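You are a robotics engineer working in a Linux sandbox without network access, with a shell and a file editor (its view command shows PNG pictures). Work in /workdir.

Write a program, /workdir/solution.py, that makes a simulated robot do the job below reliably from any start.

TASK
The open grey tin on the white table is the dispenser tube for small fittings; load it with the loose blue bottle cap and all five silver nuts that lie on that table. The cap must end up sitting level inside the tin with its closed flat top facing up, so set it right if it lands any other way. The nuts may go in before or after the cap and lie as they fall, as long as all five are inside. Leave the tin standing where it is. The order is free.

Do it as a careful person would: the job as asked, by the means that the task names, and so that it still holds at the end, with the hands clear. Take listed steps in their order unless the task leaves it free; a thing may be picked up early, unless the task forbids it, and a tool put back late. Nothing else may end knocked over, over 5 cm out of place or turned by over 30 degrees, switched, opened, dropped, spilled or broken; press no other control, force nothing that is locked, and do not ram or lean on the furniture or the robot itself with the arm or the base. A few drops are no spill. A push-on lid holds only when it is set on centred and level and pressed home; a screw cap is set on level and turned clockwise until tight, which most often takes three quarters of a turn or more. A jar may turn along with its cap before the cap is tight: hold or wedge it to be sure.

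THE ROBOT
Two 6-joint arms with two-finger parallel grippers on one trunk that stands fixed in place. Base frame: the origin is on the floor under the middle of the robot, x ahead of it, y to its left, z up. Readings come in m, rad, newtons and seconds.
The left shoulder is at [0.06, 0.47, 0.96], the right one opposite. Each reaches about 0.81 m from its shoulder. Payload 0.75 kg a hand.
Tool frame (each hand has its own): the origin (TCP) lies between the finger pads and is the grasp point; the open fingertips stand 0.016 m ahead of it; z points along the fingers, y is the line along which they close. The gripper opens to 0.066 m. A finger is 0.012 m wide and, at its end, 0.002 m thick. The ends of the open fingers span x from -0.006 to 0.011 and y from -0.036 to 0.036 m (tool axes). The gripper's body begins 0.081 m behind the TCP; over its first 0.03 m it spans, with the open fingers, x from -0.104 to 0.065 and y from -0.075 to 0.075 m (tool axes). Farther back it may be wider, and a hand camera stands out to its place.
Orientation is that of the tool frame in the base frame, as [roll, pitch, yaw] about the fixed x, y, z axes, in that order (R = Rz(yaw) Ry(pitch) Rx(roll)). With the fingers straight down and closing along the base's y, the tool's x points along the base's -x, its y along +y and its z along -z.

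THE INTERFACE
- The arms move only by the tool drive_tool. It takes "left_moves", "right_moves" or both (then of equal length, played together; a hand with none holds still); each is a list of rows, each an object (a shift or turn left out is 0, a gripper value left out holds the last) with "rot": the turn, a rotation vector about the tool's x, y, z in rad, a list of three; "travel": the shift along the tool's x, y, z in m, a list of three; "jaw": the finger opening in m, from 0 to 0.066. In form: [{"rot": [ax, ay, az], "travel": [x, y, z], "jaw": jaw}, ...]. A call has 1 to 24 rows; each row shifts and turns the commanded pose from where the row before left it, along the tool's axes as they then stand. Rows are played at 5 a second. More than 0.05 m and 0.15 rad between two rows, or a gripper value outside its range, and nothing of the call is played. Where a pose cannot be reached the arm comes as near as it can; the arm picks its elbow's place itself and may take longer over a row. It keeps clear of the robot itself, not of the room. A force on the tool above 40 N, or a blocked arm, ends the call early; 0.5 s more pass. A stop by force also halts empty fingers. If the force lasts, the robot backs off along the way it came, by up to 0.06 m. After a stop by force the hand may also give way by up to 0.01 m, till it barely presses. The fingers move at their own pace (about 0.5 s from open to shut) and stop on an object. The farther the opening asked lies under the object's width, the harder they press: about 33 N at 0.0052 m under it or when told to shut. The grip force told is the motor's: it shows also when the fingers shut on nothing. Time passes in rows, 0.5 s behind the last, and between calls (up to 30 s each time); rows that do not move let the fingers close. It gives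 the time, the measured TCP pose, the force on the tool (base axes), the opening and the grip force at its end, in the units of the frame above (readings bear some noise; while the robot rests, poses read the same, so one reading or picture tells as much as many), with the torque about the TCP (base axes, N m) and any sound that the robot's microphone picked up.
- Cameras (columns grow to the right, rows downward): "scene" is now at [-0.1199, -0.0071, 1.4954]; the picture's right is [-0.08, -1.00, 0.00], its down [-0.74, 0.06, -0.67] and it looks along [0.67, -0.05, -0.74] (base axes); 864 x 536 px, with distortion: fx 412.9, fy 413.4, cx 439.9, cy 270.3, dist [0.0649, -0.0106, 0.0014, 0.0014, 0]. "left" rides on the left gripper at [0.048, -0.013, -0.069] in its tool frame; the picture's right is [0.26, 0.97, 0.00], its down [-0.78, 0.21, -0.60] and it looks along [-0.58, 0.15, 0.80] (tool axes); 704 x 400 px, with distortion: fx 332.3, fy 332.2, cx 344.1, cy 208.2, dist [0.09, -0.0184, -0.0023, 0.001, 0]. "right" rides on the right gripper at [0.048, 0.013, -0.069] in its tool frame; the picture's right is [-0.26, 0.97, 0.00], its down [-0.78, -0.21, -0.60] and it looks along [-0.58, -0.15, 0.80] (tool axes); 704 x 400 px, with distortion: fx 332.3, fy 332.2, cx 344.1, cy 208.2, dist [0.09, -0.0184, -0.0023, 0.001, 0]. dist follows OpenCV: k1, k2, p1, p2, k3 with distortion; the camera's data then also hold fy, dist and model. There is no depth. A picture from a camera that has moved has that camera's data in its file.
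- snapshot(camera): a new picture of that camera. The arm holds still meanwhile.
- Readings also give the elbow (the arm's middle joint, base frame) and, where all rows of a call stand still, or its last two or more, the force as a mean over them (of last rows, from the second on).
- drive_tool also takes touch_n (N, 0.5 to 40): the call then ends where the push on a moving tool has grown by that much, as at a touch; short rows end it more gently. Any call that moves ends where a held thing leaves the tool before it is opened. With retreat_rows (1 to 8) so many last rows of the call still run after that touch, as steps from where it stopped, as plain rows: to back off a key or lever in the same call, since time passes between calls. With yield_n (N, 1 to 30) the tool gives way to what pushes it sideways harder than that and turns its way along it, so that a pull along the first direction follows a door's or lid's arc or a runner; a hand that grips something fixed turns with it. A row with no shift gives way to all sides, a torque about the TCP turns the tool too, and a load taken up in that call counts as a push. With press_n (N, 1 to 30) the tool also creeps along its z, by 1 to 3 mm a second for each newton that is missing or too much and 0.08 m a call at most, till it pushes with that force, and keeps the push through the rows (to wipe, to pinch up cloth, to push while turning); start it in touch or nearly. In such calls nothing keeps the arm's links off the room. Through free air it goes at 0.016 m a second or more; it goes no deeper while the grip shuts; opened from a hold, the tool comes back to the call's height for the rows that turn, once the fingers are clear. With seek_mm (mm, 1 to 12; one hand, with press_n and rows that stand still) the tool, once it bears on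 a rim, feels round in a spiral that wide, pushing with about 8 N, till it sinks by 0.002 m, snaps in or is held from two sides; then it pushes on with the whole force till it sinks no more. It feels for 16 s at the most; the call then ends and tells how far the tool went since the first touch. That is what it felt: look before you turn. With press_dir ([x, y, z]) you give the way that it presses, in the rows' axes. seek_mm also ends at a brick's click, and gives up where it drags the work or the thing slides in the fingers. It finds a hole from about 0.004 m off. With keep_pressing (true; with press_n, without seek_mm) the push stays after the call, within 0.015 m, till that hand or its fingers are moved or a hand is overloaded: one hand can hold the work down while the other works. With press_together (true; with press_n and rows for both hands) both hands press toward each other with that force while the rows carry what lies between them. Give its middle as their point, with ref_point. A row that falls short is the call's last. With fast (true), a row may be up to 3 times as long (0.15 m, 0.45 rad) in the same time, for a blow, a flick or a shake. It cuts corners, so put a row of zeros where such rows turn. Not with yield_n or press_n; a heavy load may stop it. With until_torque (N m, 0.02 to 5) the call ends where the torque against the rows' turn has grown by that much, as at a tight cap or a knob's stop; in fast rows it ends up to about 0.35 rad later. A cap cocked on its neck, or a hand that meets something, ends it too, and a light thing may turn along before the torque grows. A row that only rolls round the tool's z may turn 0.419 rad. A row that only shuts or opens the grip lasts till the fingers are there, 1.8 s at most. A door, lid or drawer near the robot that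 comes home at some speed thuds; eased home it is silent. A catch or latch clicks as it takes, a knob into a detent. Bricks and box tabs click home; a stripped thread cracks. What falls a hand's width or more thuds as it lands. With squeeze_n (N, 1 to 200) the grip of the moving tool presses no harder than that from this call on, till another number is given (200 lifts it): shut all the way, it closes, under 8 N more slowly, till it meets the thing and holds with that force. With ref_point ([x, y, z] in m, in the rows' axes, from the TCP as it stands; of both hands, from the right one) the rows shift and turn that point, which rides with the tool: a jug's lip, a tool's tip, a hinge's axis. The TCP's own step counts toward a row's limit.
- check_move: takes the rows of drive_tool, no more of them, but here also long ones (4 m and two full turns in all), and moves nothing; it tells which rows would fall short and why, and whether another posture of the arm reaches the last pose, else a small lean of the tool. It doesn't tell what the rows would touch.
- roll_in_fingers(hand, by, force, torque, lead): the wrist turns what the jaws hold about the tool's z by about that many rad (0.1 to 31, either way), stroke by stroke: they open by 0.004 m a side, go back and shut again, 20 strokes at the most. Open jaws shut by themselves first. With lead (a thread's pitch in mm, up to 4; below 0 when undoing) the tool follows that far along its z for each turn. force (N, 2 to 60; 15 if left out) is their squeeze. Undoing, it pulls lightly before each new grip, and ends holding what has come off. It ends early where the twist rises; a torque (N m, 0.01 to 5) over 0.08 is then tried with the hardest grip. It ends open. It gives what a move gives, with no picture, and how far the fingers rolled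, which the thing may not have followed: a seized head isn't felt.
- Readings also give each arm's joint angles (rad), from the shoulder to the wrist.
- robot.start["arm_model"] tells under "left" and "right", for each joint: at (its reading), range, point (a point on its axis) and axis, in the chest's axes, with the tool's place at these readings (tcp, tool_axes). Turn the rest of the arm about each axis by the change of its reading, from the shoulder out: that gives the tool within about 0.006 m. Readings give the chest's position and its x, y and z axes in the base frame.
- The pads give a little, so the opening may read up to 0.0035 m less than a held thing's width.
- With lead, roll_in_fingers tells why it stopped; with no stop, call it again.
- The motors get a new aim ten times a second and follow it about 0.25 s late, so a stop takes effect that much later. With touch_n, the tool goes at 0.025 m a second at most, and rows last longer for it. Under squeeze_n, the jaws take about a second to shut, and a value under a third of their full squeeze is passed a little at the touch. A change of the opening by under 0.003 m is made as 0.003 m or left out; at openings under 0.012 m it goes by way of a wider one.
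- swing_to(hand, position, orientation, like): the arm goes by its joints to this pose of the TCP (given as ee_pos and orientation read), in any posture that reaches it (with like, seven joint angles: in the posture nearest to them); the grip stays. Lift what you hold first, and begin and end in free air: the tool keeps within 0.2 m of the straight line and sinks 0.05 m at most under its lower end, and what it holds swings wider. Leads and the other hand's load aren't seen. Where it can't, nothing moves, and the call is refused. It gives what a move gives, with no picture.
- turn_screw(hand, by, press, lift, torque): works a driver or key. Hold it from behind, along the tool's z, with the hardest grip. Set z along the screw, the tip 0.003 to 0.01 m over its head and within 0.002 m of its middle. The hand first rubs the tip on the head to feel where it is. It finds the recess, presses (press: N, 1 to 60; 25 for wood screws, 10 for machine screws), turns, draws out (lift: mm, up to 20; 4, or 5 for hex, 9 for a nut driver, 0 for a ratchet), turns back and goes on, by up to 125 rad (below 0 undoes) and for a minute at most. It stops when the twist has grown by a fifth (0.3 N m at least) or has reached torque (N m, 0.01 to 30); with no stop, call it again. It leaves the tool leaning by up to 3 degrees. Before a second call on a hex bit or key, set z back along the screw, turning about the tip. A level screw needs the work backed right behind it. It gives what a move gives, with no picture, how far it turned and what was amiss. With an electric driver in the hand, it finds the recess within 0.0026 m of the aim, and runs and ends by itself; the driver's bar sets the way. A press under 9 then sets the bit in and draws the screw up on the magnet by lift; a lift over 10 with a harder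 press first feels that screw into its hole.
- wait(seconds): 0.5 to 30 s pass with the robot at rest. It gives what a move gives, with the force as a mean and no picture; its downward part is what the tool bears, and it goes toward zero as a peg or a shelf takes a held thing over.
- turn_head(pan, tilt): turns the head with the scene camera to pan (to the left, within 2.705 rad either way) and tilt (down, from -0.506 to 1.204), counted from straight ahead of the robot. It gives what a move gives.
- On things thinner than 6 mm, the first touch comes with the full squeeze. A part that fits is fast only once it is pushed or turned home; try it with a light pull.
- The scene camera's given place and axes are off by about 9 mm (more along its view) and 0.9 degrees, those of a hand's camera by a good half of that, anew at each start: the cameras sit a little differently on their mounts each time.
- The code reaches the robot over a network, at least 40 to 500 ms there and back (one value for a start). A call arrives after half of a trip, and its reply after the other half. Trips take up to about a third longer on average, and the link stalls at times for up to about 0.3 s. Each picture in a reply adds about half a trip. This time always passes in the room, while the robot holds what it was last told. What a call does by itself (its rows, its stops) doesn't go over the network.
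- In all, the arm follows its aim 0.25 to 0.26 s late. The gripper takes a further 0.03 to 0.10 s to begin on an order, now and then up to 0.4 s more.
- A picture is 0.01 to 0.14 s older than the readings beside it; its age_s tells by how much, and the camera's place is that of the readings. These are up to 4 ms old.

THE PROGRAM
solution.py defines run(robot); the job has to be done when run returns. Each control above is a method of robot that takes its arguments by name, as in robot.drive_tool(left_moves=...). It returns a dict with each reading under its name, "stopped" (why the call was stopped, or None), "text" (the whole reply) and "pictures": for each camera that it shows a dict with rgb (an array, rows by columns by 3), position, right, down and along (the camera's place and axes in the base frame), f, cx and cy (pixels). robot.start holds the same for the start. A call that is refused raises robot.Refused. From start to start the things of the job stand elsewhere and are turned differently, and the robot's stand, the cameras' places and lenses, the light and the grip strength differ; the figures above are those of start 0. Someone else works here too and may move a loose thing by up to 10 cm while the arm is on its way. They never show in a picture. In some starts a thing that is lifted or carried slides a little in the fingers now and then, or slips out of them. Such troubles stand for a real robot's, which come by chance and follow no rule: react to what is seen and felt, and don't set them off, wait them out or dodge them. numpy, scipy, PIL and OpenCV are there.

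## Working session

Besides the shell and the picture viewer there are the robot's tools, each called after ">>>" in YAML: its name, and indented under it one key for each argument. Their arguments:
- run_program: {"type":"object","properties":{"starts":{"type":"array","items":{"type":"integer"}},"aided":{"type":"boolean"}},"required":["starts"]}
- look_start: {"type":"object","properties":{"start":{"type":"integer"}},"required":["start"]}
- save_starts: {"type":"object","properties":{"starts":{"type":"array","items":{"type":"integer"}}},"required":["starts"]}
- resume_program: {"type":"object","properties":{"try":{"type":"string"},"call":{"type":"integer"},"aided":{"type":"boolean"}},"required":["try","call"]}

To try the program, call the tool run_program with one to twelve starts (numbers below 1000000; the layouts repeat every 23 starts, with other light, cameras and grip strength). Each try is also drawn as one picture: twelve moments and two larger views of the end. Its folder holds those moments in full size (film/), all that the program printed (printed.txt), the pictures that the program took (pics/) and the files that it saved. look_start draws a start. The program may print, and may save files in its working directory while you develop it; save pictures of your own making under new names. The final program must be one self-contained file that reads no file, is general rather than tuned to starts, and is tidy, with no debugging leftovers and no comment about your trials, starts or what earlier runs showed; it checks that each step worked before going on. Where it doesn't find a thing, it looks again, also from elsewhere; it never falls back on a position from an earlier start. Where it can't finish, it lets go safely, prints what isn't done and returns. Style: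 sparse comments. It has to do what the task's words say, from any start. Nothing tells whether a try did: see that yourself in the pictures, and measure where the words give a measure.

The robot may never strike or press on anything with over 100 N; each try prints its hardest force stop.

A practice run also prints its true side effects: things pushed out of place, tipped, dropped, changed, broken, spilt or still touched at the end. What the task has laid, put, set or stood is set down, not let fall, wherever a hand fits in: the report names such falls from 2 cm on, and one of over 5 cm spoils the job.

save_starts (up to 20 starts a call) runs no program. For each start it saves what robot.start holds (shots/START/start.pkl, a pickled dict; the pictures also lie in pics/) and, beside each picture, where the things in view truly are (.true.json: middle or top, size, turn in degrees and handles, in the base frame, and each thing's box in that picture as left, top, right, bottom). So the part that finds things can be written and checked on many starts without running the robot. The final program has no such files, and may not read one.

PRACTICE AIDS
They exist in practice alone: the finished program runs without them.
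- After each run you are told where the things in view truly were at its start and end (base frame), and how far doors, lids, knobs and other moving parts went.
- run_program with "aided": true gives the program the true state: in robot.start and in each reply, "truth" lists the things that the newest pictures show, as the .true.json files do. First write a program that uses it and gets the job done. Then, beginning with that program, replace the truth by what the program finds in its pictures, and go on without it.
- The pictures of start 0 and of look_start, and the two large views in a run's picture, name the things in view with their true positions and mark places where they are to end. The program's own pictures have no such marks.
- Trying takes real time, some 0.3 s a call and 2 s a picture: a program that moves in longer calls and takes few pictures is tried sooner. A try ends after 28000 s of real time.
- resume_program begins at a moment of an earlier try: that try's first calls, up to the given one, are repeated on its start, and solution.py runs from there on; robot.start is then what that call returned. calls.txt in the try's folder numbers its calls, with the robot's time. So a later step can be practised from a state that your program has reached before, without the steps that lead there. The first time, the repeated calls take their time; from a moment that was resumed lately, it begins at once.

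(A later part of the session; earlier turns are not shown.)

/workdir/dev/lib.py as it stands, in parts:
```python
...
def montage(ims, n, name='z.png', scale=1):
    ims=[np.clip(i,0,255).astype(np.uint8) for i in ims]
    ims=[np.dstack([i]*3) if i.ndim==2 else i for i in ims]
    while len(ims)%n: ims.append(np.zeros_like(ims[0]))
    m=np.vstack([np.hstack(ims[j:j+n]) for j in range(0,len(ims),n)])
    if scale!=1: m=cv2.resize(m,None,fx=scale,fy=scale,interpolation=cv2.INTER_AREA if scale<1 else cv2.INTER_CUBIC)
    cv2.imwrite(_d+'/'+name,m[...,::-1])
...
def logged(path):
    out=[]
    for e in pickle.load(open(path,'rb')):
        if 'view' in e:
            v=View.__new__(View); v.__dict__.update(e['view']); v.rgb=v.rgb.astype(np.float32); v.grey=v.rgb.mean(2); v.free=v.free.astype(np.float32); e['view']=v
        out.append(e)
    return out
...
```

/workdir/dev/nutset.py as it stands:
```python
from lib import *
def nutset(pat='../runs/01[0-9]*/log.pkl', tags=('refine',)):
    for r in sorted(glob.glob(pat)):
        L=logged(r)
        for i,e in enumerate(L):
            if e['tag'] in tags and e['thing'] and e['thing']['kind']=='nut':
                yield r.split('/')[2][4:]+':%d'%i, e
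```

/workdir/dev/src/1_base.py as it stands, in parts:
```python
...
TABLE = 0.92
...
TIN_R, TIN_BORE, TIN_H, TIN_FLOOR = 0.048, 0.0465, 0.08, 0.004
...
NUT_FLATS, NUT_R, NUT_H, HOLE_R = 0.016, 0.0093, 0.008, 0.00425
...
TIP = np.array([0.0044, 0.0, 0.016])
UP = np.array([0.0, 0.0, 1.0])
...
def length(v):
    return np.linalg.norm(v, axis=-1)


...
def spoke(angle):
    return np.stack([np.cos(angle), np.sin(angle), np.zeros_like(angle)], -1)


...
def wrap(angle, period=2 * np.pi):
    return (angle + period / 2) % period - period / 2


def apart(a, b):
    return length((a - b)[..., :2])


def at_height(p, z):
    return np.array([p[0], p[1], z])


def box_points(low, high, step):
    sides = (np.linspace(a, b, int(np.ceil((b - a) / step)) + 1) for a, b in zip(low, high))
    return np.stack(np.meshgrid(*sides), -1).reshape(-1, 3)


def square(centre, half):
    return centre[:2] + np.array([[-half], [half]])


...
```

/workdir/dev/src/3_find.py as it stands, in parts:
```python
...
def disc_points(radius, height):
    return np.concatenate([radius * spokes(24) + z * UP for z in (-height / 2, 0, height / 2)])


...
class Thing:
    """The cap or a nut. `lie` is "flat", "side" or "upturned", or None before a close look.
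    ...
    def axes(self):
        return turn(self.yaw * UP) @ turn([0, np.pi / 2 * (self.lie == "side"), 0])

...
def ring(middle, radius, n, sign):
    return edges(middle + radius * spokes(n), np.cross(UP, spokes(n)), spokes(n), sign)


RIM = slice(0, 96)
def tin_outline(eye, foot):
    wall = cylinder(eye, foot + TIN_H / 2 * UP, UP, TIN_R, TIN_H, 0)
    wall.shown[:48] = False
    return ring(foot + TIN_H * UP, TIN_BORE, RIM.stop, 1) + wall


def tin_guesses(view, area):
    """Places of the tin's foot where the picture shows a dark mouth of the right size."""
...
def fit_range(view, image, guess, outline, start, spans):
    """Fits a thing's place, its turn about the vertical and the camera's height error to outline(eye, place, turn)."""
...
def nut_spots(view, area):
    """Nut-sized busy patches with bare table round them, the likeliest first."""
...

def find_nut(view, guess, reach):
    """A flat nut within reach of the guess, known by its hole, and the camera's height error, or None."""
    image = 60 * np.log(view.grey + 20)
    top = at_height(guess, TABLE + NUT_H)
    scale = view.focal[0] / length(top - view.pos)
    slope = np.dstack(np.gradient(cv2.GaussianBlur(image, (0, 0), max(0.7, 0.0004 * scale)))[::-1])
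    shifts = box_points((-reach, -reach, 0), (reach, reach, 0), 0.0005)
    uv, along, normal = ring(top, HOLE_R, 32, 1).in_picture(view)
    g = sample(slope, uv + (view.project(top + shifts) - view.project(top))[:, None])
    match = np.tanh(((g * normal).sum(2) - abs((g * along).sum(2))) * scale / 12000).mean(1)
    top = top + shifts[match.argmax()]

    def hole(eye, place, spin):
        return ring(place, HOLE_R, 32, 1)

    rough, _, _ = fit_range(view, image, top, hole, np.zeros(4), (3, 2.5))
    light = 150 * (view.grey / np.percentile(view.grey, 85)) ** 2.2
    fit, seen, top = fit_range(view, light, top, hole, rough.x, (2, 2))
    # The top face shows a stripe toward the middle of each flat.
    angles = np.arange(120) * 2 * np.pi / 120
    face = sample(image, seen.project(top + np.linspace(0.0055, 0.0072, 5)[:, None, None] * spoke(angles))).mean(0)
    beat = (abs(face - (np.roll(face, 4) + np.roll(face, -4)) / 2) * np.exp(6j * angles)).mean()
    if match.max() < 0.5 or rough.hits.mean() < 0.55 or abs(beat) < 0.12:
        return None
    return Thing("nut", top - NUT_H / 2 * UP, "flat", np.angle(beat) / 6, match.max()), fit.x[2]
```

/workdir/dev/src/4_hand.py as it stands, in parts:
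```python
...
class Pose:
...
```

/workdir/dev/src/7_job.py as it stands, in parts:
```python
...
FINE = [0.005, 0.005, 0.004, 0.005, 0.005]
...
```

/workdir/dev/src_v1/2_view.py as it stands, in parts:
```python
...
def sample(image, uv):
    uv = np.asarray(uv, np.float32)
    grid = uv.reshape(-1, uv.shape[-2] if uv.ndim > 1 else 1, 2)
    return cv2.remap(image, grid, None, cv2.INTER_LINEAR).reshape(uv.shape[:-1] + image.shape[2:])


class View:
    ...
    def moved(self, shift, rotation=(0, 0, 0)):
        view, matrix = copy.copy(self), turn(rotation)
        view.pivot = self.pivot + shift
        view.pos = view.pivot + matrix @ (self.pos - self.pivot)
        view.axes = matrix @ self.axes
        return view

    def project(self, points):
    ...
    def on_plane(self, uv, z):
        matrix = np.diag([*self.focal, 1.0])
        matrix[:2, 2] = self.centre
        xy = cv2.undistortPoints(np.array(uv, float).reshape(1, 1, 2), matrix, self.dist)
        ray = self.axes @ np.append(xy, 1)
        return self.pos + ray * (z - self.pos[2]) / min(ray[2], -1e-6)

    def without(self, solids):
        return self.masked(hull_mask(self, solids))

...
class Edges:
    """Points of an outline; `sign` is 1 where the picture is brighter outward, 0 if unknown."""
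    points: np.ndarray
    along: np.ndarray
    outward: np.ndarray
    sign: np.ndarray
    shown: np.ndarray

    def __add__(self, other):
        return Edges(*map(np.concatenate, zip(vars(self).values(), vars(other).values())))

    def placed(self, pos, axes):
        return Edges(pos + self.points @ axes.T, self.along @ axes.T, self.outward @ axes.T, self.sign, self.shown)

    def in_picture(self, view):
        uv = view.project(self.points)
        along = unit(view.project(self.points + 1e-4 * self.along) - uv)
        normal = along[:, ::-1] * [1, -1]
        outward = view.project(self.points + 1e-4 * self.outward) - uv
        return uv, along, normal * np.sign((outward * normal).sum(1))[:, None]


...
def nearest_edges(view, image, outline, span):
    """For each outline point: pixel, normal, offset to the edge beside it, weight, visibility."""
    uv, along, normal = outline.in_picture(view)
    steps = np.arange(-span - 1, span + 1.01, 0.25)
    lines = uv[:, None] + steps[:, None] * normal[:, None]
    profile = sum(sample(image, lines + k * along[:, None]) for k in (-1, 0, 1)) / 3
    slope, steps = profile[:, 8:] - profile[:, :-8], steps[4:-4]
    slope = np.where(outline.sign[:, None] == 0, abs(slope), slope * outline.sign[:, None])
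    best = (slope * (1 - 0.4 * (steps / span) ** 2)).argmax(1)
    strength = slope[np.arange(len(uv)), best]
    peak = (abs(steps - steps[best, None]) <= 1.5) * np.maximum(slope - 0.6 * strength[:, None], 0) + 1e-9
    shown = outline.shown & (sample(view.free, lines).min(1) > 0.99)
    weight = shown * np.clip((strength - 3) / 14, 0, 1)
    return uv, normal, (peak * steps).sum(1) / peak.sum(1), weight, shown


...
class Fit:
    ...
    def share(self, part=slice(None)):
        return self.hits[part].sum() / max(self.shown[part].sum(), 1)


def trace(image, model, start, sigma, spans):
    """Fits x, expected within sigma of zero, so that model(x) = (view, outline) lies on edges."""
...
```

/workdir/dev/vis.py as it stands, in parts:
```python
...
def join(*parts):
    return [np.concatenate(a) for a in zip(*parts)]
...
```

View /workdir/dev/z.png

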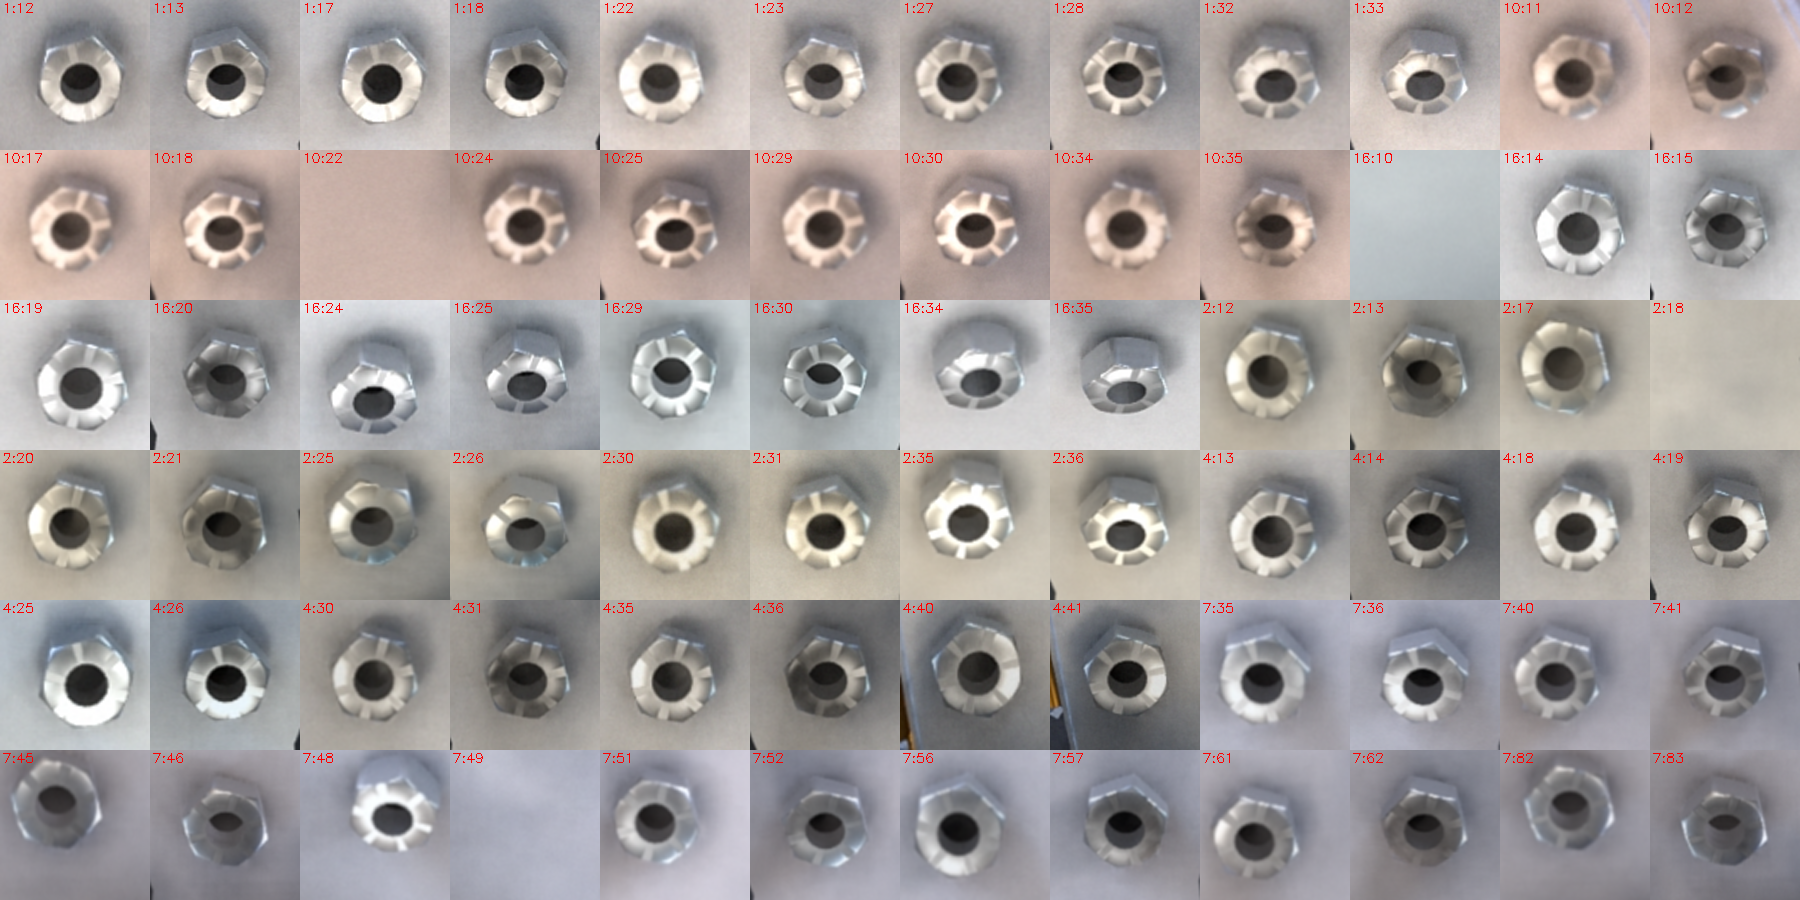

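```bash
cd /workdir/dev; python - <<'E'
s=open('src/3_find.py').read()
a=s.index('def find_nut(')
s=s[:a]+'''def bore_outline(eye, top):
    """The upper edge of a flat nut's bore, and as much of the lower edge as shows through it."""
    lower = ring(top - NUT_H * UP, HOLE_R, 32, 1)
    sight = eye - lower.points
    lower.shown = apart(lower.points + sight * NUT_H / sight[:, 2:], top) < 0.8 * HOLE_R
    return ring(top, HOLE_R, 32, 1) + lower


def find_nut(view, guess, reach):
    """A flat nut within reach of the guess, known by its bore, and the camera's height error, or None."""
    image = 60 * np.log(view.grey + 20)
    top = at_height(guess, TABLE + NUT_H)
    scale = view.focal[0] / length(top - view.pos)
    slope = np.dstack(np.gradient(cv2.GaussianBlur(image, (0, 0), max(0.7, 0.0004 * scale)))[::-1])
    shifts = box_points((-reach, -reach, 0), (reach, reach, 0), 0.0005)
    bore = bore_outline(view.pos, top)
    uv, along, normal = (part[bore.shown] for part in bore.in_picture(view))
    g = sample(slope, uv + (view.project(top + shifts) - view.project(top))[:, None])
    match = np.tanh(((g * normal).sum(2) - abs((g * along).sum(2))) * scale / 12000).mean(1)
    top = top + shifts[match.argmax()]

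    def outline(eye, place, spin):
        return bore_outline(eye, place)

    rough, _, _ = fit_range(view, image, top, outline, np.zeros(4), (3, 2.5))
    light = 150 * (view.grey / np.percentile(view.grey, 85)) ** 2.2
    fit, seen, top = fit_range(view, light, top, outline, rough.x, (2, 2))
    # The top face shows a stripe toward the middle of each flat.
    angles = np.arange(120) * 2 * np.pi / 120
    face = sample(image, seen.project(top + np.linspace(0.0055, 0.0072, 5)[:, None, None] * spoke(angles))).mean(0)
    beat = (abs(face - (np.roll(face, 4) + np.roll(face, -4)) / 2) * np.exp(6j * angles)).mean()
    DBG[:] = match.max(), rough.share(), abs(beat), fit.x[2] * 1000, top, np.angle(beat) / 6
    if match.max() < 0.45 or rough.share() < 0.5:
        return None
    return Thing("nut", top - NUT_H / 2 * UP, "flat", np.angle(beat) / 6, match.max()), fit.x[2]


DBG = []
'''
open('src/3_find.py','w').write(s)
E
cat > t1.py <<'E'
from nutset import *
import importlib.util
old={}
for f in sorted(glob.glob('src_v1/[1-3]*.py')): exec(open(f).read(),old)
rows=[]
for name,e in nutset():
    v=e['view']; o=old['find_nut'](v,e['thing']['pos'],0.012); find_nut(v,e['thing']['pos'],0.012)
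    print(name,'match %.2f share %.2f beat %.2f dz %.1f'%tuple(DBG[:4]),(DBG[4]-e['thing']['pos'])[:2]*1000,'| old', o and ('%.2f dz %.1f'%(o[0].score,o[1]*1000),(o[0].pos-e['thing']['pos'])[:2]*1000))
E
python t1.py
cat > t2.py <<'E'
from lib import *
T=[];F=[];fim=[]
for r in sorted(glob.glob('../runs/01*/log.pkl')):
    L=logged(r)
    for i,e in enumerate(L):
        if e['tag']!='inspect' or (L[i-1]['tag']=='align' and L[i-1]['caller']=='inspect'): continue
        tin=e['tin']; v=e['view'].without([tin+TIN_H/2*UP+disc_points(TIN_R,TIN_H)])
        place=v.on_plane(v.project(Pose(**e['pose']).place(TIP)),TABLE)
        nuts=[t for t in e['truth'] if t['name']=='nut' and t['centre'][2]<0.926]
        for s in nut_spots(v,square(place,0.13)):
            find_nut(v,s.pos,0.006)
            t=min(nuts,key=lambda t:apart(np.array(t['centre']),s.pos),default=None)
            true=t is not None and apart(np.array(t['centre']),s.pos)<0.028
            row=[s.score,*DBG[:4],apart(place,s.pos)*1000]
            if true: T.append(row+[np.degrees(wrap(DBG[5]-np.radians(t['yaw']+30),np.pi/3))])
            else:
                F.append(row); c=v.project(s.pos); fim.append(cv2.resize(cv2.getRectSubPix(v.rgb,(80,80),(float(c[0]),float(c[1]))),(160,160)))
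np.set_printoptions(precision=2)
T=np.array(T);F=np.array(F)
print(len(T),np.percentile(T,[0,5,25,50,75,95,100],axis=0)); print(T[np.argsort(T[:,3])[:12]]); print(F)
if fim: montage(fim,10)
E
python t2.py
```

```text
start1:12 match 0.99 share 1.00 beat 0.83 dz -0.3 [1.2 0.2] | old ('1.00 dz -0.3', array([1.2, 0.2]))
start1:13 match 1.00 share 1.00 beat 0.65 dz 1.1 [ 0.4 -0.3] | old ('1.00 dz 1.0', array([ 0.4, -0.3]))
start1:17 match 0.89 share 0.93 beat 0.86 dz -0.5 [1.4 0.3] | old ('1.00 dz -0.5', array([1.4, 0.3]))
start1:18 match 0.91 share 0.98 beat 0.61 dz 0.6 [-0.  -0.4] | old ('1.00 dz 0.6', array([-0. , -0.4]))
start1:22 match 0.96 share 0.98 beat 0.66 dz -1.2 [-0.6 -3.1] | old ('1.00 dz -1.2', array([-0.6, -3.1]))
start1:23 match 0.98 share 1.00 beat 1.09 dz -0.3 [-0.4 -0.2] | old ('0.99 dz -0.3', array([-0.4, -0.2]))
start1:27 match 0.95 share 1.00 beat 2.16 dz -1.0 [ 1.6 -3.3] | old ('0.99 dz -1.0', array([ 1.6, -3.3]))
start1:28 match 0.99 share 1.00 beat 3.18 dz 0.1 [-0.3 -0.5] | old ('1.00 dz 0.2', array([-0.3, -0.5]))
start1:32 match 0.95 share 0.97 beat 1.59 dz -2.3 [-1.3 -1.2] | old ('1.00 dz -2.3', array([-1.3, -1.2]))
start1:33 match 0.96 share 1.00 beat 1.32 dz -0.0 [-0.2 -0.3] | old ('0.99 dz -0.0', array([-0.2, -0.3]))
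start10:11 match 0.89 share 0.98 beat 0.94 dz -0.2 [-0.1 -0.7] | old ('0.97 dz -0.2', array([-0.1, -0.7]))
start10:12 match 0.86 share 1.00 beat 0.71 dz -0.1 [-0.1 -0.1] | old ('0.87 dz -0.1', array([-0.1, -0.1]))
start10:17 match 0.86 share 0.93 beat 1.68 dz 0.8 [ 0.8 -0.6] | old ('0.98 dz 0.8', array([ 0.8, -0.6]))
start10:18 match 0.97 share 1.00 beat 2.42 dz -0.8 [ 0.2 -0.4] | old ('1.00 dz -0.8', array([ 0.2, -0.4]))
start10:22 match 0.01 share 0.00 beat 0.02 dz 0.2 [-10.   11.6] | old None
start10:24 match 0.90 share 0.95 beat 2.19 dz 1.0 [-0.8 -0.4] | old ('0.99 dz 1.0', array([-0.7, -0.4]))
start10:25 match 0.98 share 1.00 beat 2.54 dz -0.5 [ 0.1 -0.2] | old ('1.00 dz -0.5', array([ 0.1, -0.2]))
start10:29 match 0.89 share 0.98 beat 1.95 dz 0.8 [ 0.  -0.3] | old ('0.99 dz 0.8', array([ 0. , -0.3]))
start10:30 match 0.97 share 1.00 beat 2.42 dz 0.4 [-0.3 -0.1] | old ('1.00 dz 0.4', array([-0.3, -0.1]))
start10:34 match 0.92 share 0.95 beat 0.71 dz -0.6 [-0.6  0.2] | old ('0.99 dz -0.5', array([-0.6,  0.2]))
start10:35 match 0.90 share 1.00 beat 0.55 dz -0.5 [-0.4 -0.1] | old ('0.92 dz -0.4', array([-0.4, -0.1]))
start16:10 match -0.01 share 0.00 beat 0.01 dz 0.0 [-2. 11.] | old None
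start16:14 match 0.90 share 0.98 beat 1.26 dz -5.4 [-1.4  0.8] | old ('1.00 dz -5.4', array([-1.4,  0.8]))
start16:15 match 0.94 share 1.00 beat 1.27 dz -0.4 [-0.3  0.2] | old ('0.96 dz -0.4', array([-0.3,  0.2]))
start16:19 match 0.91 share 1.00 beat 1.14 dz -7.1 [-1.2  1.1] | old ('1.00 dz -7.1', array([-1.2,  1.1]))
start16:20 match 0.86 share 0.98 beat 0.75 dz -1.0 [-0.4  0.5] | old ('0.86 dz -1.0', array([-0.4,  0.5]))
start16:24 match 0.99 share 1.00 beat 1.15 dz -6.6 [-1.7 -0.8] | old ('0.99 dz -6.6', array([-1.7, -0.8]))
start16:25 match 0.96 share 1.00 beat 1.51 dz -0.3 [-0.8  0.1] | old ('0.99 dz -0.4', array([-0.8,  0.1]))
start16:29 match 0.98 share 0.98 beat 2.78 dz -0.7 [-0.9 -0.9] | old ('0.97 dz -0.6', array([-0.8, -0.9]))
start16:30 match 0.80 share 0.93 beat 3.63 dz 0.1 [-0.  -0.3] | old ('0.75 dz 0.1', array([-0. , -0.3]))
start16:34 match 0.99 share 1.00 beat 2.29 dz -0.5 [-2.6 -0.8] | old ('0.99 dz -0.5', array([-2.6, -0.8]))
start16:35 match 0.96 share 1.00 beat 2.24 dz -0.5 [ 0.3 -0. ] | old ('0.96 dz -0.5', array([ 0.3, -0. ]))
start2:12 match 0.93 share 1.00 beat 1.42 dz -0.8 [-0.7 -1.5] | old ('0.99 dz -0.7', array([-0.6, -1.6]))
start2:13 match 0.79 share 0.93 beat 0.90 dz -0.5 [-0.6 -0.4] | old ('0.75 dz -0.1', array([-0.5, -0.4]))
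start2:17 match 0.83 share 0.98 beat 0.95 dz -1.2 [ 2.2 -2.6] | old ('0.92 dz -1.1', array([ 2.2, -2.6]))
start2:18 match 0.04 share 0.00 beat 0.01 dz -0.1 [-4.6  3.2] | old None
start2:20 match 0.93 share 1.00 beat 1.02 dz 0.2 [-0.1 -1.1] | old ('0.98 dz 0.3', array([-0. , -1.1]))
start2:21 match 0.80 share 0.83 beat 0.84 dz -0.3 [ 0.  -0.4] | old ('0.76 dz -0.2', array([ 0.1, -0.4]))
start2:25 match 0.92 share 1.00 beat 0.72 dz -2.3 [-0.6 -3.7] | old ('0.96 dz -2.3', array([-0.6, -3.7]))
start2:26 match 0.90 share 1.00 beat 0.88 dz 0.1 [-0.  -0.3] | old ('0.93 dz 0.1', array([-0. , -0.3]))
start2:30 match 0.82 share 0.81 beat 1.19 dz -1.2 [-0.2 -0.1] | old ('0.99 dz -1.2', array([-0.2, -0.1]))
start2:31 match 0.90 share 0.95 beat 1.58 dz 0.3 [0.1 0.2] | old ('1.00 dz 0.3', array([0.1, 0.2]))
start2:35 match 0.95 share 1.00 beat 1.77 dz -0.3 [-2.6 -3. ] | old ('1.00 dz -0.4', array([-2.6, -3. ]))
start2:36 match 0.98 share 1.00 beat 2.49 dz 0.2 [-0.3 -0.2] | old ('1.00 dz 0.1', array([-0.3, -0.2]))
start4:13 match 0.90 share 0.98 beat 2.03 dz -1.5 [ 0.9 -0.1] | old ('0.99 dz -1.5', array([ 0.9, -0.1]))
start4:14 match 0.98 share 1.00 beat 3.01 dz 0.4 [0.1 0.2] | old ('0.99 dz 0.4', array([0.1, 0.2]))
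start4:18 match 0.94 share 1.00 beat 1.07 dz -0.4 [-0.3  0. ] | old ('1.00 dz -0.4', array([-0.3,  0. ]))
start4:19 match 0.98 share 1.00 beat 1.38 dz -0.3 [-0.1  0.4] | old ('1.00 dz -0.3', array([-0.1,  0.4]))
start4:25 match 0.90 share 0.93 beat 0.85 dz -5.5 [1.5 1.9] | old ('1.00 dz -5.5', array([1.5, 1.9]))
start4:26 match 0.98 share 1.00 beat 1.62 dz -0.8 [0.1 0.1] | old ('1.00 dz -0.8', array([0.1, 0.1]))
start4:30 match 0.93 share 0.98 beat 1.17 dz 0.6 [ 0.1 -0.2] | old ('0.99 dz 0.6', array([ 0.2, -0.2]))
start4:31 match 0.88 share 1.00 beat 1.24 dz 0.0 [-0.2  0.4] | old ('0.90 dz 0.1', array([-0.1,  0.4]))
start4:35 match 0.89 share 0.93 beat 1.46 dz -0.0 [ 0.3 -0.6] | old ('0.99 dz 0.0', array([ 0.3, -0.6]))
start4:36 match 0.88 share 0.93 beat 1.58 dz 0.5 [-0.1  0.5] | old ('0.87 dz 0.5', array([-0.1,  0.5]))
start4:40 match 0.94 share 1.00 beat 1.29 dz -2.3 [0.9 2.1] | old ('0.99 dz -2.3', array([1. , 2.1]))
start4:41 match 0.99 share 1.00 beat 1.43 dz 0.9 [0.5 0.1] | old ('1.00 dz 1.0', array([0.5, 0.1]))
start7:35 match 0.99 share 1.00 beat 0.68 dz -4.7 [-2.7 -1. ] | old ('1.00 dz -4.7', array([-2.7, -1. ]))
start7:36 match 1.00 share 1.00 beat 1.13 dz -1.4 [-0.1 -0.2] | old ('1.00 dz -1.4', array([-0.1, -0.2]))
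start7:40 match 0.95 share 1.00 beat 1.19 dz 0.1 [ 2.5 -3.2] | old ('0.98 dz 0.0', array([ 2.5, -3.2]))
start7:41 match 0.94 share 1.00 beat 1.92 dz 0.2 [0.1 0.1] | old ('0.93 dz 0.2', array([0.1, 0.1]))
start7:45 match 0.66 share 0.67 beat 0.53 dz -0.6 [ 6.4 -1.4] | old ('0.62 dz -0.6', array([ 6.4, -1.4]))
start7:46 match 0.54 share 0.52 beat 0.43 dz 0.2 [ 0.2 -0.5] | old None
start7:48 match 0.98 share 1.00 beat 1.92 dz 3.5 [0.6 4.2] | old ('1.00 dz 3.5', array([0.6, 4.2]))
start7:49 match 0.02 share 0.00 beat 0.02 dz 0.0 [-4.2  2.5] | old None
start7:51 match 0.97 share 1.00 beat 0.70 dz -0.1 [ 2.5 -3.7] | old ('0.99 dz -0.0', array([ 2.5, -3.7]))
start7:52 match 0.96 share 1.00 beat 0.54 dz -0.1 [-0.3 -0.4] | old ('0.96 dz -0.1', array([-0.3, -0.3]))
start7:56 match 0.99 share 1.00 beat 0.78 dz -4.6 [-2.6 -2. ] | old ('1.00 dz -4.6', array([-2.6, -2. ]))
start7:57 match 0.97 share 0.98 beat 0.42 dz -0.0 [-0.3  0.3] | old ('0.97 dz -0.0', array([-0.3,  0.3]))
start7:61 match 0.91 share 1.00 beat 0.77 dz -0.9 [ 3.6 -3. ] | old ('0.98 dz -0.9', array([ 3.6, -3. ]))
start7:62 match 0.88 share 0.83 beat 0.45 dz 0.1 [-0.  -0.2] | old ('0.87 dz 0.1', array([-0. , -0.2]))
start7:82 match 0.83 share 1.00 beat 0.65 dz 0.6 [ 3.9 -2.7] | old ('0.83 dz 0.7', array([ 3.9, -2.7]))
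start7:83 match 0.37 share 0.49 beat 0.62 dz -1.3 [ 1.  -0.9] | old ('0.51 dz 2.2', array([ 2.7, -2.8]))
77 [[  0.03   0.23   0.36   0.35  -5.64   1.    -2.78]
 [  0.08   0.68   0.52   0.41  -4.     2.    -1.86]
 [  0.1    0.78   0.78   0.61  -2.04   3.61  -0.  ]
 [  0.11   0.88   0.82   0.79  -0.73  32.76   1.46]
 [  0.12   0.95   0.93   1.02   0.85  87.8    4.68]
 [  0.13   0.98   1.     1.44   2.58 142.19   5.78]
 [  0.15   0.99   1.     1.6    4.25 160.21   7.04]]
[[  0.1    0.94   1.     0.35  -1.3  129.77   1.94]
 [  0.09   0.78   0.91   0.35  -0.92  72.03   4.8 ]
 [  0.1    0.86   0.88   0.36   4.11  96.4    4.25]
 [  0.12   0.88   0.9    0.41  -1.95  88.28   6.98]
 [  0.13   0.95   0.9    0.41  -4.03  16.64  -0.06]
 [  0.09   0.78   0.76   0.42  -1.65  88.62   0.86]
 [  0.09   0.91   1.     0.45   0.54 156.46   6.38]
 [  0.08   0.61   0.83   0.45   4.25 137.61   5.44]
 [  0.12   0.83   0.93   0.46  -3.03  50.54   2.28]
 [  0.13   0.92   0.81   0.48  -2.04  57.31   5.88]
 [  0.1    0.67   0.65   0.49   1.98 126.02   1.13]
 [  0.1    0.92   0.76   0.49   1.77  87.42   4.74]]
[[  0.02   0.27   0.36   0.04   0.71  33.84]
 [  0.02   0.2    0.41   0.01   1.3   86.33]
 [  0.01   0.1    0.21   8.92  -0.09  73.  ]
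 [  0.01   0.13   0.21   0.76  -0.08  75.19]
 [  0.01   0.21   0.29   0.78  -0.16  83.23]
 [  0.02   0.24   0.46   7.84  -0.11 101.83]
 [  0.02   0.07   0.29   0.76  -0.4   84.29]
 [  0.03   0.15   0.57   2.28   0.2   71.69]
 [  0.01   0.17   0.37   0.16  -0.13 105.55]
 [  0.01   0.25   0.29   0.59   0.01  78.24]
 [  0.03   0.23   0.33   0.05   0.42  77.9 ]
 [  0.02   0.07   0.15   0.56  -0.04 114.42]
 [  0.03   0.28   0.47   2.43  -0.12  75.29]
 [  0.01   0.15   0.26   0.85  -0.01  88.32]
 [  0.02   0.11   0.36   0.16  -0.12 104.39]
 [  0.03   0.18   0.5    0.     2.7   76.69]
 [  0.01   0.16   0.38   0.05   0.04 104.04]
 [  0.02   0.24   0.35   0.35  -0.14 116.18]
 [  0.02   0.24   0.26   0.54  -0.12 104.55]
 [  0.     0.11   0.24   0.16  -0.26 132.  ]
 [  0.04   0.28   0.47   1.55   0.3  102.9 ]
 [  0.02   0.3    0.38   0.01   0.55  79.51]
 [  0.02   0.1    0.57  12.52  -0.12  81.02]
 [  0.05   0.53   0.52   0.02   6.62  50.22]
 [  0.04   0.48   0.76   0.01   4.88  41.76]
 [  0.01   0.19   0.33   0.38  -0.23  87.73]
 [  0.01   0.03   0.22   0.23   0.21 169.33]
 [  0.01   0.1    0.3    9.95  -0.1   79.06]
 [  0.01   0.21   0.31   0.87  -0.28  78.64]
 [  0.     0.13   0.27   0.25  -0.1  138.54]
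 [  0.01   0.23   0.36   0.95   0.12  64.2 ]
 [  0.01   0.03   0.2    0.93   0.19 104.1 ]
 [  0.01   0.04   0.12   0.27  -0.04  92.18]
 [  0.01   0.16   0.38   0.17   0.06 124.49]
 [  0.03   0.23   0.39   0.33  -0.45  38.08]
 [  0.02   0.21   0.5    0.16   0.11  56.61]
 [  0.01   0.01   0.27   0.45   0.17 108.75]
 [  0.04   0.7    0.57   0.01   2.42   7.81]
 [  0.03   0.43   0.54   0.02   2.14 154.49]
 [  0.01   0.08   0.15   0.25  -0.06  95.75]
 [  0.04   0.73   0.5    0.01   4.99   9.85]
 [  0.03   0.24   0.37   0.48  -0.45  46.01]
 [  0.02   0.15   0.47   0.28   0.61  45.54]
 [  0.01   0.21   0.31   0.54   0.19  68.31]
 [  0.01   0.09   0.34   0.75   0.19  39.56]
 [  0.01   0.12   0.     7.45   0.   143.13]
 [  0.    -0.     0.3    0.37   0.04  99.72]
 [  0.04   0.73   0.55   0.01   1.9    8.6 ]
 [  0.04   0.42   0.57   0.01   2.35 154.49]
 [  0.     0.09   0.15   0.18  -0.06  94.76]
 [  0.04   0.71   0.53   0.02   4.84  10.77]
 [  0.     0.16   0.26   0.39  -0.08  72.73]
 [  0.04   0.75   0.53   0.01   5.25  14.04]
 [  0.     0.16   0.26   1.3   -0.13  70.23]
 [  0.03   0.27   0.37   0.34  -0.51  45.12]
 [  0.02   0.11   0.49   0.22   0.57  17.12]
 [  0.02   0.18   0.42   0.59   0.97  52.92]
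 [  0.01   0.04   0.41   0.34  -1.14 147.25]
 [  0.01   0.19   0.26   0.05   0.3   52.55]
 [  0.01   0.01   0.32   0.4    0.17 103.32]
 [  0.01   0.16   0.34   0.19  -0.14  95.9 ]
 [  0.04   0.4    0.53   0.01   2.16 150.75]
 [  0.04   0.72   0.66   0.01   5.13   9.06]
 [  0.01   0.1    0.15   0.23  -0.08  93.94]
 [  0.01   0.23   0.36   0.39  -0.13  63.16]
 [  0.04   0.71   0.53   0.01   4.77  12.04]
 [  0.     0.16   0.26   1.42  -0.09  69.89]
 [  0.03   0.36   0.5    0.09  -1.19  57.87]
 [  0.03   0.2    0.35   0.39  -0.13  42.06]
 [  0.02   0.08   0.25   1.5   -0.11 117.72]
 [  0.02   0.02   0.43   0.46   0.43   4.12]
 [  0.01   0.04   0.44   0.69   0.44 135.83]
 [  0.01   0.     0.26   0.39   0.14  90.43]
 [  0.     0.2    0.29   0.49  -0.07  64.2 ]
 [  0.04   0.73   0.53   0.     4.9   15.3 ]
 [  0.     0.16   0.26   1.28  -0.11  69.29]
 [  0.04   0.45   0.53   0.01   2.3  152.86]
 [  0.04   0.74   0.56   0.02   3.82   8.54]
 [  0.     0.11   0.15   0.17  -0.07  93.21]
 [  0.     0.25   0.41   1.04   0.02  60.93]
 [  0.03   0.16   0.42   0.27   0.1   56.36]
 [  0.02   0.27   0.39   0.42  -0.61  44.27]
 [  0.02   0.08   0.46   0.19   0.22  19.31]
 [  0.01   0.05   0.44   0.52   0.28 149.22]
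 [  0.01  -0.01   0.     0.07   0.02 104.71]]
```

```bash
cd /workdir/dev; python - <<'E'
def sub(path, a, b, n=1):
    s=open(path).read(); assert a in s, (path,a); open(path,'w').write(s.replace(a,b,n))
sub('src/3_find.py','if match.max() < 0.45 or rough.share() < 0.5:','if match.max() < 0.33 or abs(beat) < 0.12:')
sub('src/2_view.py','''"""Points of an outline; `sign` is 1 where the picture is brighter outward, 0 if unknown."""''','''"""Points of an outline; `sign` tells how surely the picture is brighter outward, from -1 to 1."""''')
sub('src/2_view.py','''    slope = np.where(outline.sign[:, None] == 0, abs(slope), slope * outline.sign[:, None])
''','''    slope = abs(slope) * np.minimum(1 + np.sign(slope) * outline.sign[:, None], 1)
''')
sub('src/2_view.py','''
    def placed(self, pos, axes):
        return Edges(pos + self.points @ axes.T, self.along @ axes.T, self.outward @ axes.T, self.sign, self.shown)
''','')
sub('src/3_find.py','TIN_BORE, RIM.stop, 1) + wall','TIN_BORE, RIM.stop, 0.6) + wall')
E
cat > tinset.py <<'E'
from lib import *
def tinset():
    for r in sorted(glob.glob('../runs/01[0-9]*/log.pkl')):
        for i,e in enumerate(logged(r)):
            if e['tag']=='align':
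                yield r.split('/')[2][4:]+':%d'%i, e, ([0.02, 0.02, 0.015, 0.06, 0.06] if e['caller']=='use' else FINE)
E
cat > t1.py <<'E'
from tinset import *
np.set_printoptions(precision=1)
def fit2(view, guess, sigma, start, top=24):
    def model(x):
        seen = view.moved(x[2] * UP, [x[3], x[4], 0])
        return seen, tin_outline(seen.pos, guess + [x[0], x[1], 0])
    reach = np.clip(0.008 * view.focal[0] / length(view.pos - guess-TIN_H*UP), 3, top)
    return trace(view.grey, model, start, sigma, np.round(np.geomspace(reach, 2, 7)))
for name,e,sig in tinset():
    v=e['view']; tin=e['tin']
    g=tin_guesses(v,square(tin,0.035))
    fs=[(x,fit2(v,x,sig,np.zeros(5))) for x in g[:2]+[tin]]
    print(name,e['caller'],' | '.join('%s %.2f %d/%d'%((np.append((x-tin)[:2]+f.x[:2],f.x[2])*1000),f.share(RIM),f.hits[RIM].sum(),f.hits.sum()) for x,f in fs))
E
python t1.py
```

```text
start1:1 use [-3.1 -8.4  1.6] 0.98 94/138 | [-57.5 -14.2 -22.3] 0.03 2/14 | [-3.1 -8.4  1.6] 0.98 94/138
start1:5 enter [-0.7  1.1 -1.7] 1.00 32/32 | [-0.6  1.1 -1.7] 1.00 32/32 | [-0.6  1.1 -1.7] 1.00 32/32
start1:8 use [-3.1  3.7  1.1] 0.91 87/114 | [ 36.2   1.7 -22.1] 0.33 32/48 | [-3.1  3.7  1.1] 0.91 87/114
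start1:9 inspect [ 3.8 -1.3 -1. ] 1.00 90/90 | [ 33.7 -15.1   4.3] 0.10 8/8 | [ 3.8 -1.3 -1. ] 1.00 90/90
start1:14 enter [ 1.   0.7 -0.7] 0.97 34/34 | [ 1.   0.7 -0.7] 0.97 34/34 | [ 1.   0.7 -0.7] 0.97 34/34
start1:19 enter [-0.2 -0.5  0.8] 1.00 48/48 | [  6.  -29.7  -5.9] 0.09 4/6 | [-0.2 -0.5  0.8] 1.00 48/48
start1:24 enter [-0.2 -1.5  2.5] 0.94 46/46 | [-0.2 -1.5  2.5] 0.94 46/46
start1:29 enter [0.  0.5 1. ] 0.90 35/35 | [17.8 29.1  7.4] 0.12 8/11 | [0.  0.5 1. ] 0.90 35/35
start1:34 enter [-0.9 -0.4  3.2] 0.97 65/66 | [ 32.6 -16.    3.8] 0.07 4/13 | [-0.9 -0.4  3.2] 0.97 65/66
start10:1 use [ 4.6 10.8  0.4] 1.00 96/116 | [ 10.3  46.8 -19.5] 0.19 18/22 | [ 4.7 10.8  0.4] 1.00 96/117
start10:5 enter [-0.6 -0.6 -1.7] 0.87 34/34 | [-0.7 -0.6 -1.7] 0.87 34/34
start10:7 inspect [ 0.5  0.1 -0.9] 0.91 86/121 | [-8.6  1.5  1.1] 0.06 6/10 | [ 0.4  0.  -0.9] 0.91 86/121
start10:8 inspect [ 0.4  0.2 -0.6] 0.82 76/117 | [ 37.1 -24.7  -2.7] 0.07 5/7 | [ 0.4  0.2 -0.6] 0.83 77/118
start10:13 enter [ 0.4  0.1 -0.7] 0.95 42/42 | [ 8.1 54.1 -3.6] 0.11 6/8 | [ 0.4  0.1 -0.7] 0.95 42/42
start10:19 enter [-0.2 -0.1  0.6] 0.85 46/46 | [14.4  2.9 10.8] 0.16 10/11 | [-0.2 -0.1  0.6] 0.85 46/46
start10:26 enter [ 0.2  0.  -0.8] 0.85 41/41 | [21.7  4.6 19.3] 0.11 7/11 | [ 0.2 -0.  -0.8] 0.85 41/41
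start10:31 enter [ 0.2  0.3 -1.7] 1.00 43/43 | [ 47.6 -22.5   9.3] 0.00 0/6 | [ 0.2  0.3 -1.7] 1.00 43/43
start10:36 enter [-0.5 -0.6  1.7] 0.98 60/60 | [10.7  1.4  9.6] 0.20 12/22 | [-0.5 -0.6  1.7] 0.98 60/60
start16:1 use [ 1.7 -9.9 -0.4] 1.00 96/123 | [-31.1  24.   34.4] 0.21 20/20 | [ 1.6 -9.9 -0.4] 1.00 96/123
start16:5 enter [-3.1 -4.7 -1. ] 0.94 34/34 | [-42.3  12.2  -6. ] 0.05 1/1 | [-3.2 -4.6 -1. ] 0.94 34/34
start16:7 inspect [ 1.4 -2.5 -2.5] 1.00 96/96 | [ 5.5 -1.9  4.1] 0.39 37/37 | [ 1.4 -2.5 -2.5] 1.00 96/96
start16:12 use [  2.8 -16.1   3.6] 0.99 86/109 | [-58.3 -37.1   7. ] 0.11 11/13 | [  2.8 -16.1   3.6] 0.99 86/110
start16:16 enter [-3.8  4.3  8.1] 0.74 37/37 | [-49.6 -15.1   0.4] 0.00 0/0 | [-1.5  5.3  8.4] 0.80 41/41
start16:21 enter [ 0.2 -0.   8.1] 0.83 49/49 | [-57.3  -5.4  -1. ] 0.03 1/1 | [0.5 0.  8.1] 0.86 51/51
start16:26 enter [-3.2  1.7  6.5] 0.90 47/47 | [-2.8  1.8  6.6] 0.90 47/47 | [-2.9  1.7  6.5] 0.90 47/47
start16:31 enter [-3.5  2.1  3.1] 0.96 51/51 | [-4.1  2.1  3. ] 0.92 49/49 | [-3.3  2.1  3.2] 0.96 51/51
start16:36 enter [6.1 0.2 1.2] 0.81 47/47 | [-41.4 -13.8  -3. ] 0.07 3/3 | [6.1 0.2 1.2] 0.78 45/45
start2:1 use [-5.8 -6.3 -0.2] 1.00 96/113 | [-32.5  35.8  -1.2] 0.14 13/17 | [-5.8 -6.3 -0.2] 1.00 96/113
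start2:5 enter [-0.4 -0.2 -2.2] 1.00 29/29 | [-0.4 -0.1 -2.2] 1.00 29/29 | [-0.4 -0.2 -2.2] 1.00 29/29
start2:7 inspect [ 0.5 -0.   0.6] 0.97 93/109 | [-12.7 -15.6  -1.7] 0.14 12/29 | [ 0.5 -0.   0.6] 0.97 93/109
start2:10 use [-9.7 -6.3 -2.2] 0.97 93/112 | [ 6.5 -1.8 29.8] 0.46 44/57 | [-9.7 -6.3 -2.2] 0.97 93/112
start2:14 enter [ 4.5 -2.6  0.7] 0.97 37/37 | [ 4.  -2.9  0.5] 0.97 36/36 | [ 4.5 -2.6  0.7] 0.95 36/36
start2:22 enter [-0.4  0.4  1. ] 0.85 35/35 | [-97.2  90.1   4.8] 0.19 5/5 | [-0.4  0.4  1. ] 0.85 35/35
start2:27 enter [-1.   0.2  2.3] 0.94 34/34 | [-90.3  49.8  -0.9] 0.17 4/4 | [-1.   0.2  2.3] 0.94 34/34
start2:32 enter [ 0.1 -0.1  0.2] 0.90 36/36 | [-80.8 -64.9  -0.9] 0.06 1/2 | [ 0.1 -0.1  0.2] 0.90 36/36
start2:37 enter [ 0.8 -0.9  0. ] 0.95 37/37 | [ 0.8 -0.8  0. ] 0.95 37/37 | [ 0.8 -0.8  0. ] 0.95 37/37
start4:1 use [-8.9 13.7  1.6] 0.78 75/118 | [19.3 -5.   1.1] 0.05 5/8 | [-8.9 13.7  1.6] 0.78 75/118
start4:3 use [-8.3 14.5  0.4] 0.79 76/117 | [-23.8 -11.5  45.6] 0.22 21/31 | [-8.3 14.5  0.4] 0.80 77/118
start4:7 enter [ 1.8 -2.1 -1.9] 0.93 27/27 | [ 1.6 -2.1 -1.9] 0.93 27/27 | [ 1.7 -2.1 -1.9] 0.93 26/26
start4:9 inspect [-8.  -1.5 -6.1] 0.33 32/32 | [-1.3  1.6  3.3] 0.99 95/95 | [-1.4  1.5  3.4] 0.99 95/95
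start4:10 inspect [-10.   -0.9  -8.5] 0.27 26/26 | [-1.2  1.4  3.4] 1.00 96/96 | [-1.2  1.4  3.4] 1.00 96/96
start4:15 enter [ 1.  -0.5 -0.4] 1.00 36/36 | [ 1.1 59.3  1.9] 0.12 6/6 | [ 1.  -0.5 -0.4] 1.00 36/36
start4:20 enter [-0.3  1.1  1.3] 0.79 33/33 | [18.8  4.2 15.5] 0.18 11/11 | [-0.3  1.1  1.3] 0.79 33/33
start4:23 use [-4.5  6.2  8. ] 1.00 96/134 | [-27.6  61.   12. ] 0.11 10/15 | [-4.5  6.2  8. ] 1.00 96/134
start4:27 enter [-2.4  0.1  5.2] 0.98 51/51 | [-51.8  26.6   1.2] 0.03 1/1 | [-2.3  0.1  5.2] 0.98 51/51
start4:32 enter [-1.6  0.5 -0. ] 1.00 37/37 | [-4.4 23.2  4.3] 0.22 10/10 | [-1.6  0.5 -0. ] 1.00 37/37
start4:37 enter [-0.2  0.1 -0.4] 0.97 35/35 | [-0.2  0.1 -0.4] 0.97 35/35 | [-0.2  0.1 -0.4] 0.97 35/35
start4:42 enter [-0.2  0.6  1.8] 0.93 43/43 | [-0.2  0.6  1.8] 0.93 43/43 | [-0.2  0.6  1.8] 0.93 43/43
start7:1 use [-3.6 -4.8  3.9] 0.77 69/104 | [  3.  102.   -0.3] 0.23 18/26 | [-3.6 -4.8  3.9] 0.77 69/104
start7:5 enter [ 3.  -4.9 -2.9] 0.70 28/28 | [ 2.8 -5.  -2.9] 0.70 28/28 | [ 2.8 -4.9 -2.9] 0.70 28/28
start7:7 inspect [-3.5  0.7 -2.2] 0.75 72/72 | [-18.9  30.9   2.6] 0.12 9/19 | [-3.5  0.6 -2.2] 0.76 73/73
start7:9 inspect [ 1.5  0.6 -0.4] 0.76 66/104 | [-11.5  33.    2.2] 0.08 6/17 | [ 1.5  0.5 -0.4] 0.76 66/104
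start7:24 use [3.  3.1 5.8] 0.84 81/116 | [24.5 65.  11.1] 0.04 3/10 | [3.1 3.1 5.8] 0.84 81/116
start7:37 enter [-7.4  1.   3.5] 0.68 28/28 | [-9.3  2.9  2.2] 0.62 24/24 | [-6.1 -0.6  4.5] 0.63 26/26
start7:42 enter [ 2.3 -3.5 -0.5] 0.78 35/35 | [25.4 19.4  3. ] 0.07 4/4 | [ 2.3 -3.5 -0.5] 0.78 35/35
start7:53 enter [0.1 1.5 1.8] 0.94 49/49 | [0.3 1.4 2.1] 0.98 51/51 | [0.1 1.5 1.8] 0.94 49/49
start7:58 enter [-8.5  1.4  4.4] 0.77 30/30 | [-9.8  2.4  3.5] 0.72 28/28 | [-7.4  0.3  5.1] 0.82 32/32
start7:63 enter [ 0.1 -0.4 -0. ] 0.70 30/30 | [20.  22.2  4.9] 0.08 5/9 | [ 0.1 -0.4 -0. ] 0.74 32/32
start7:84 enter [-1.4  0.1 -2.4] 0.92 56/56 | [-1.3  0.1 -2.3] 0.92 58/58 | [-1.4  0.1 -2.4] 0.92 56/56
```

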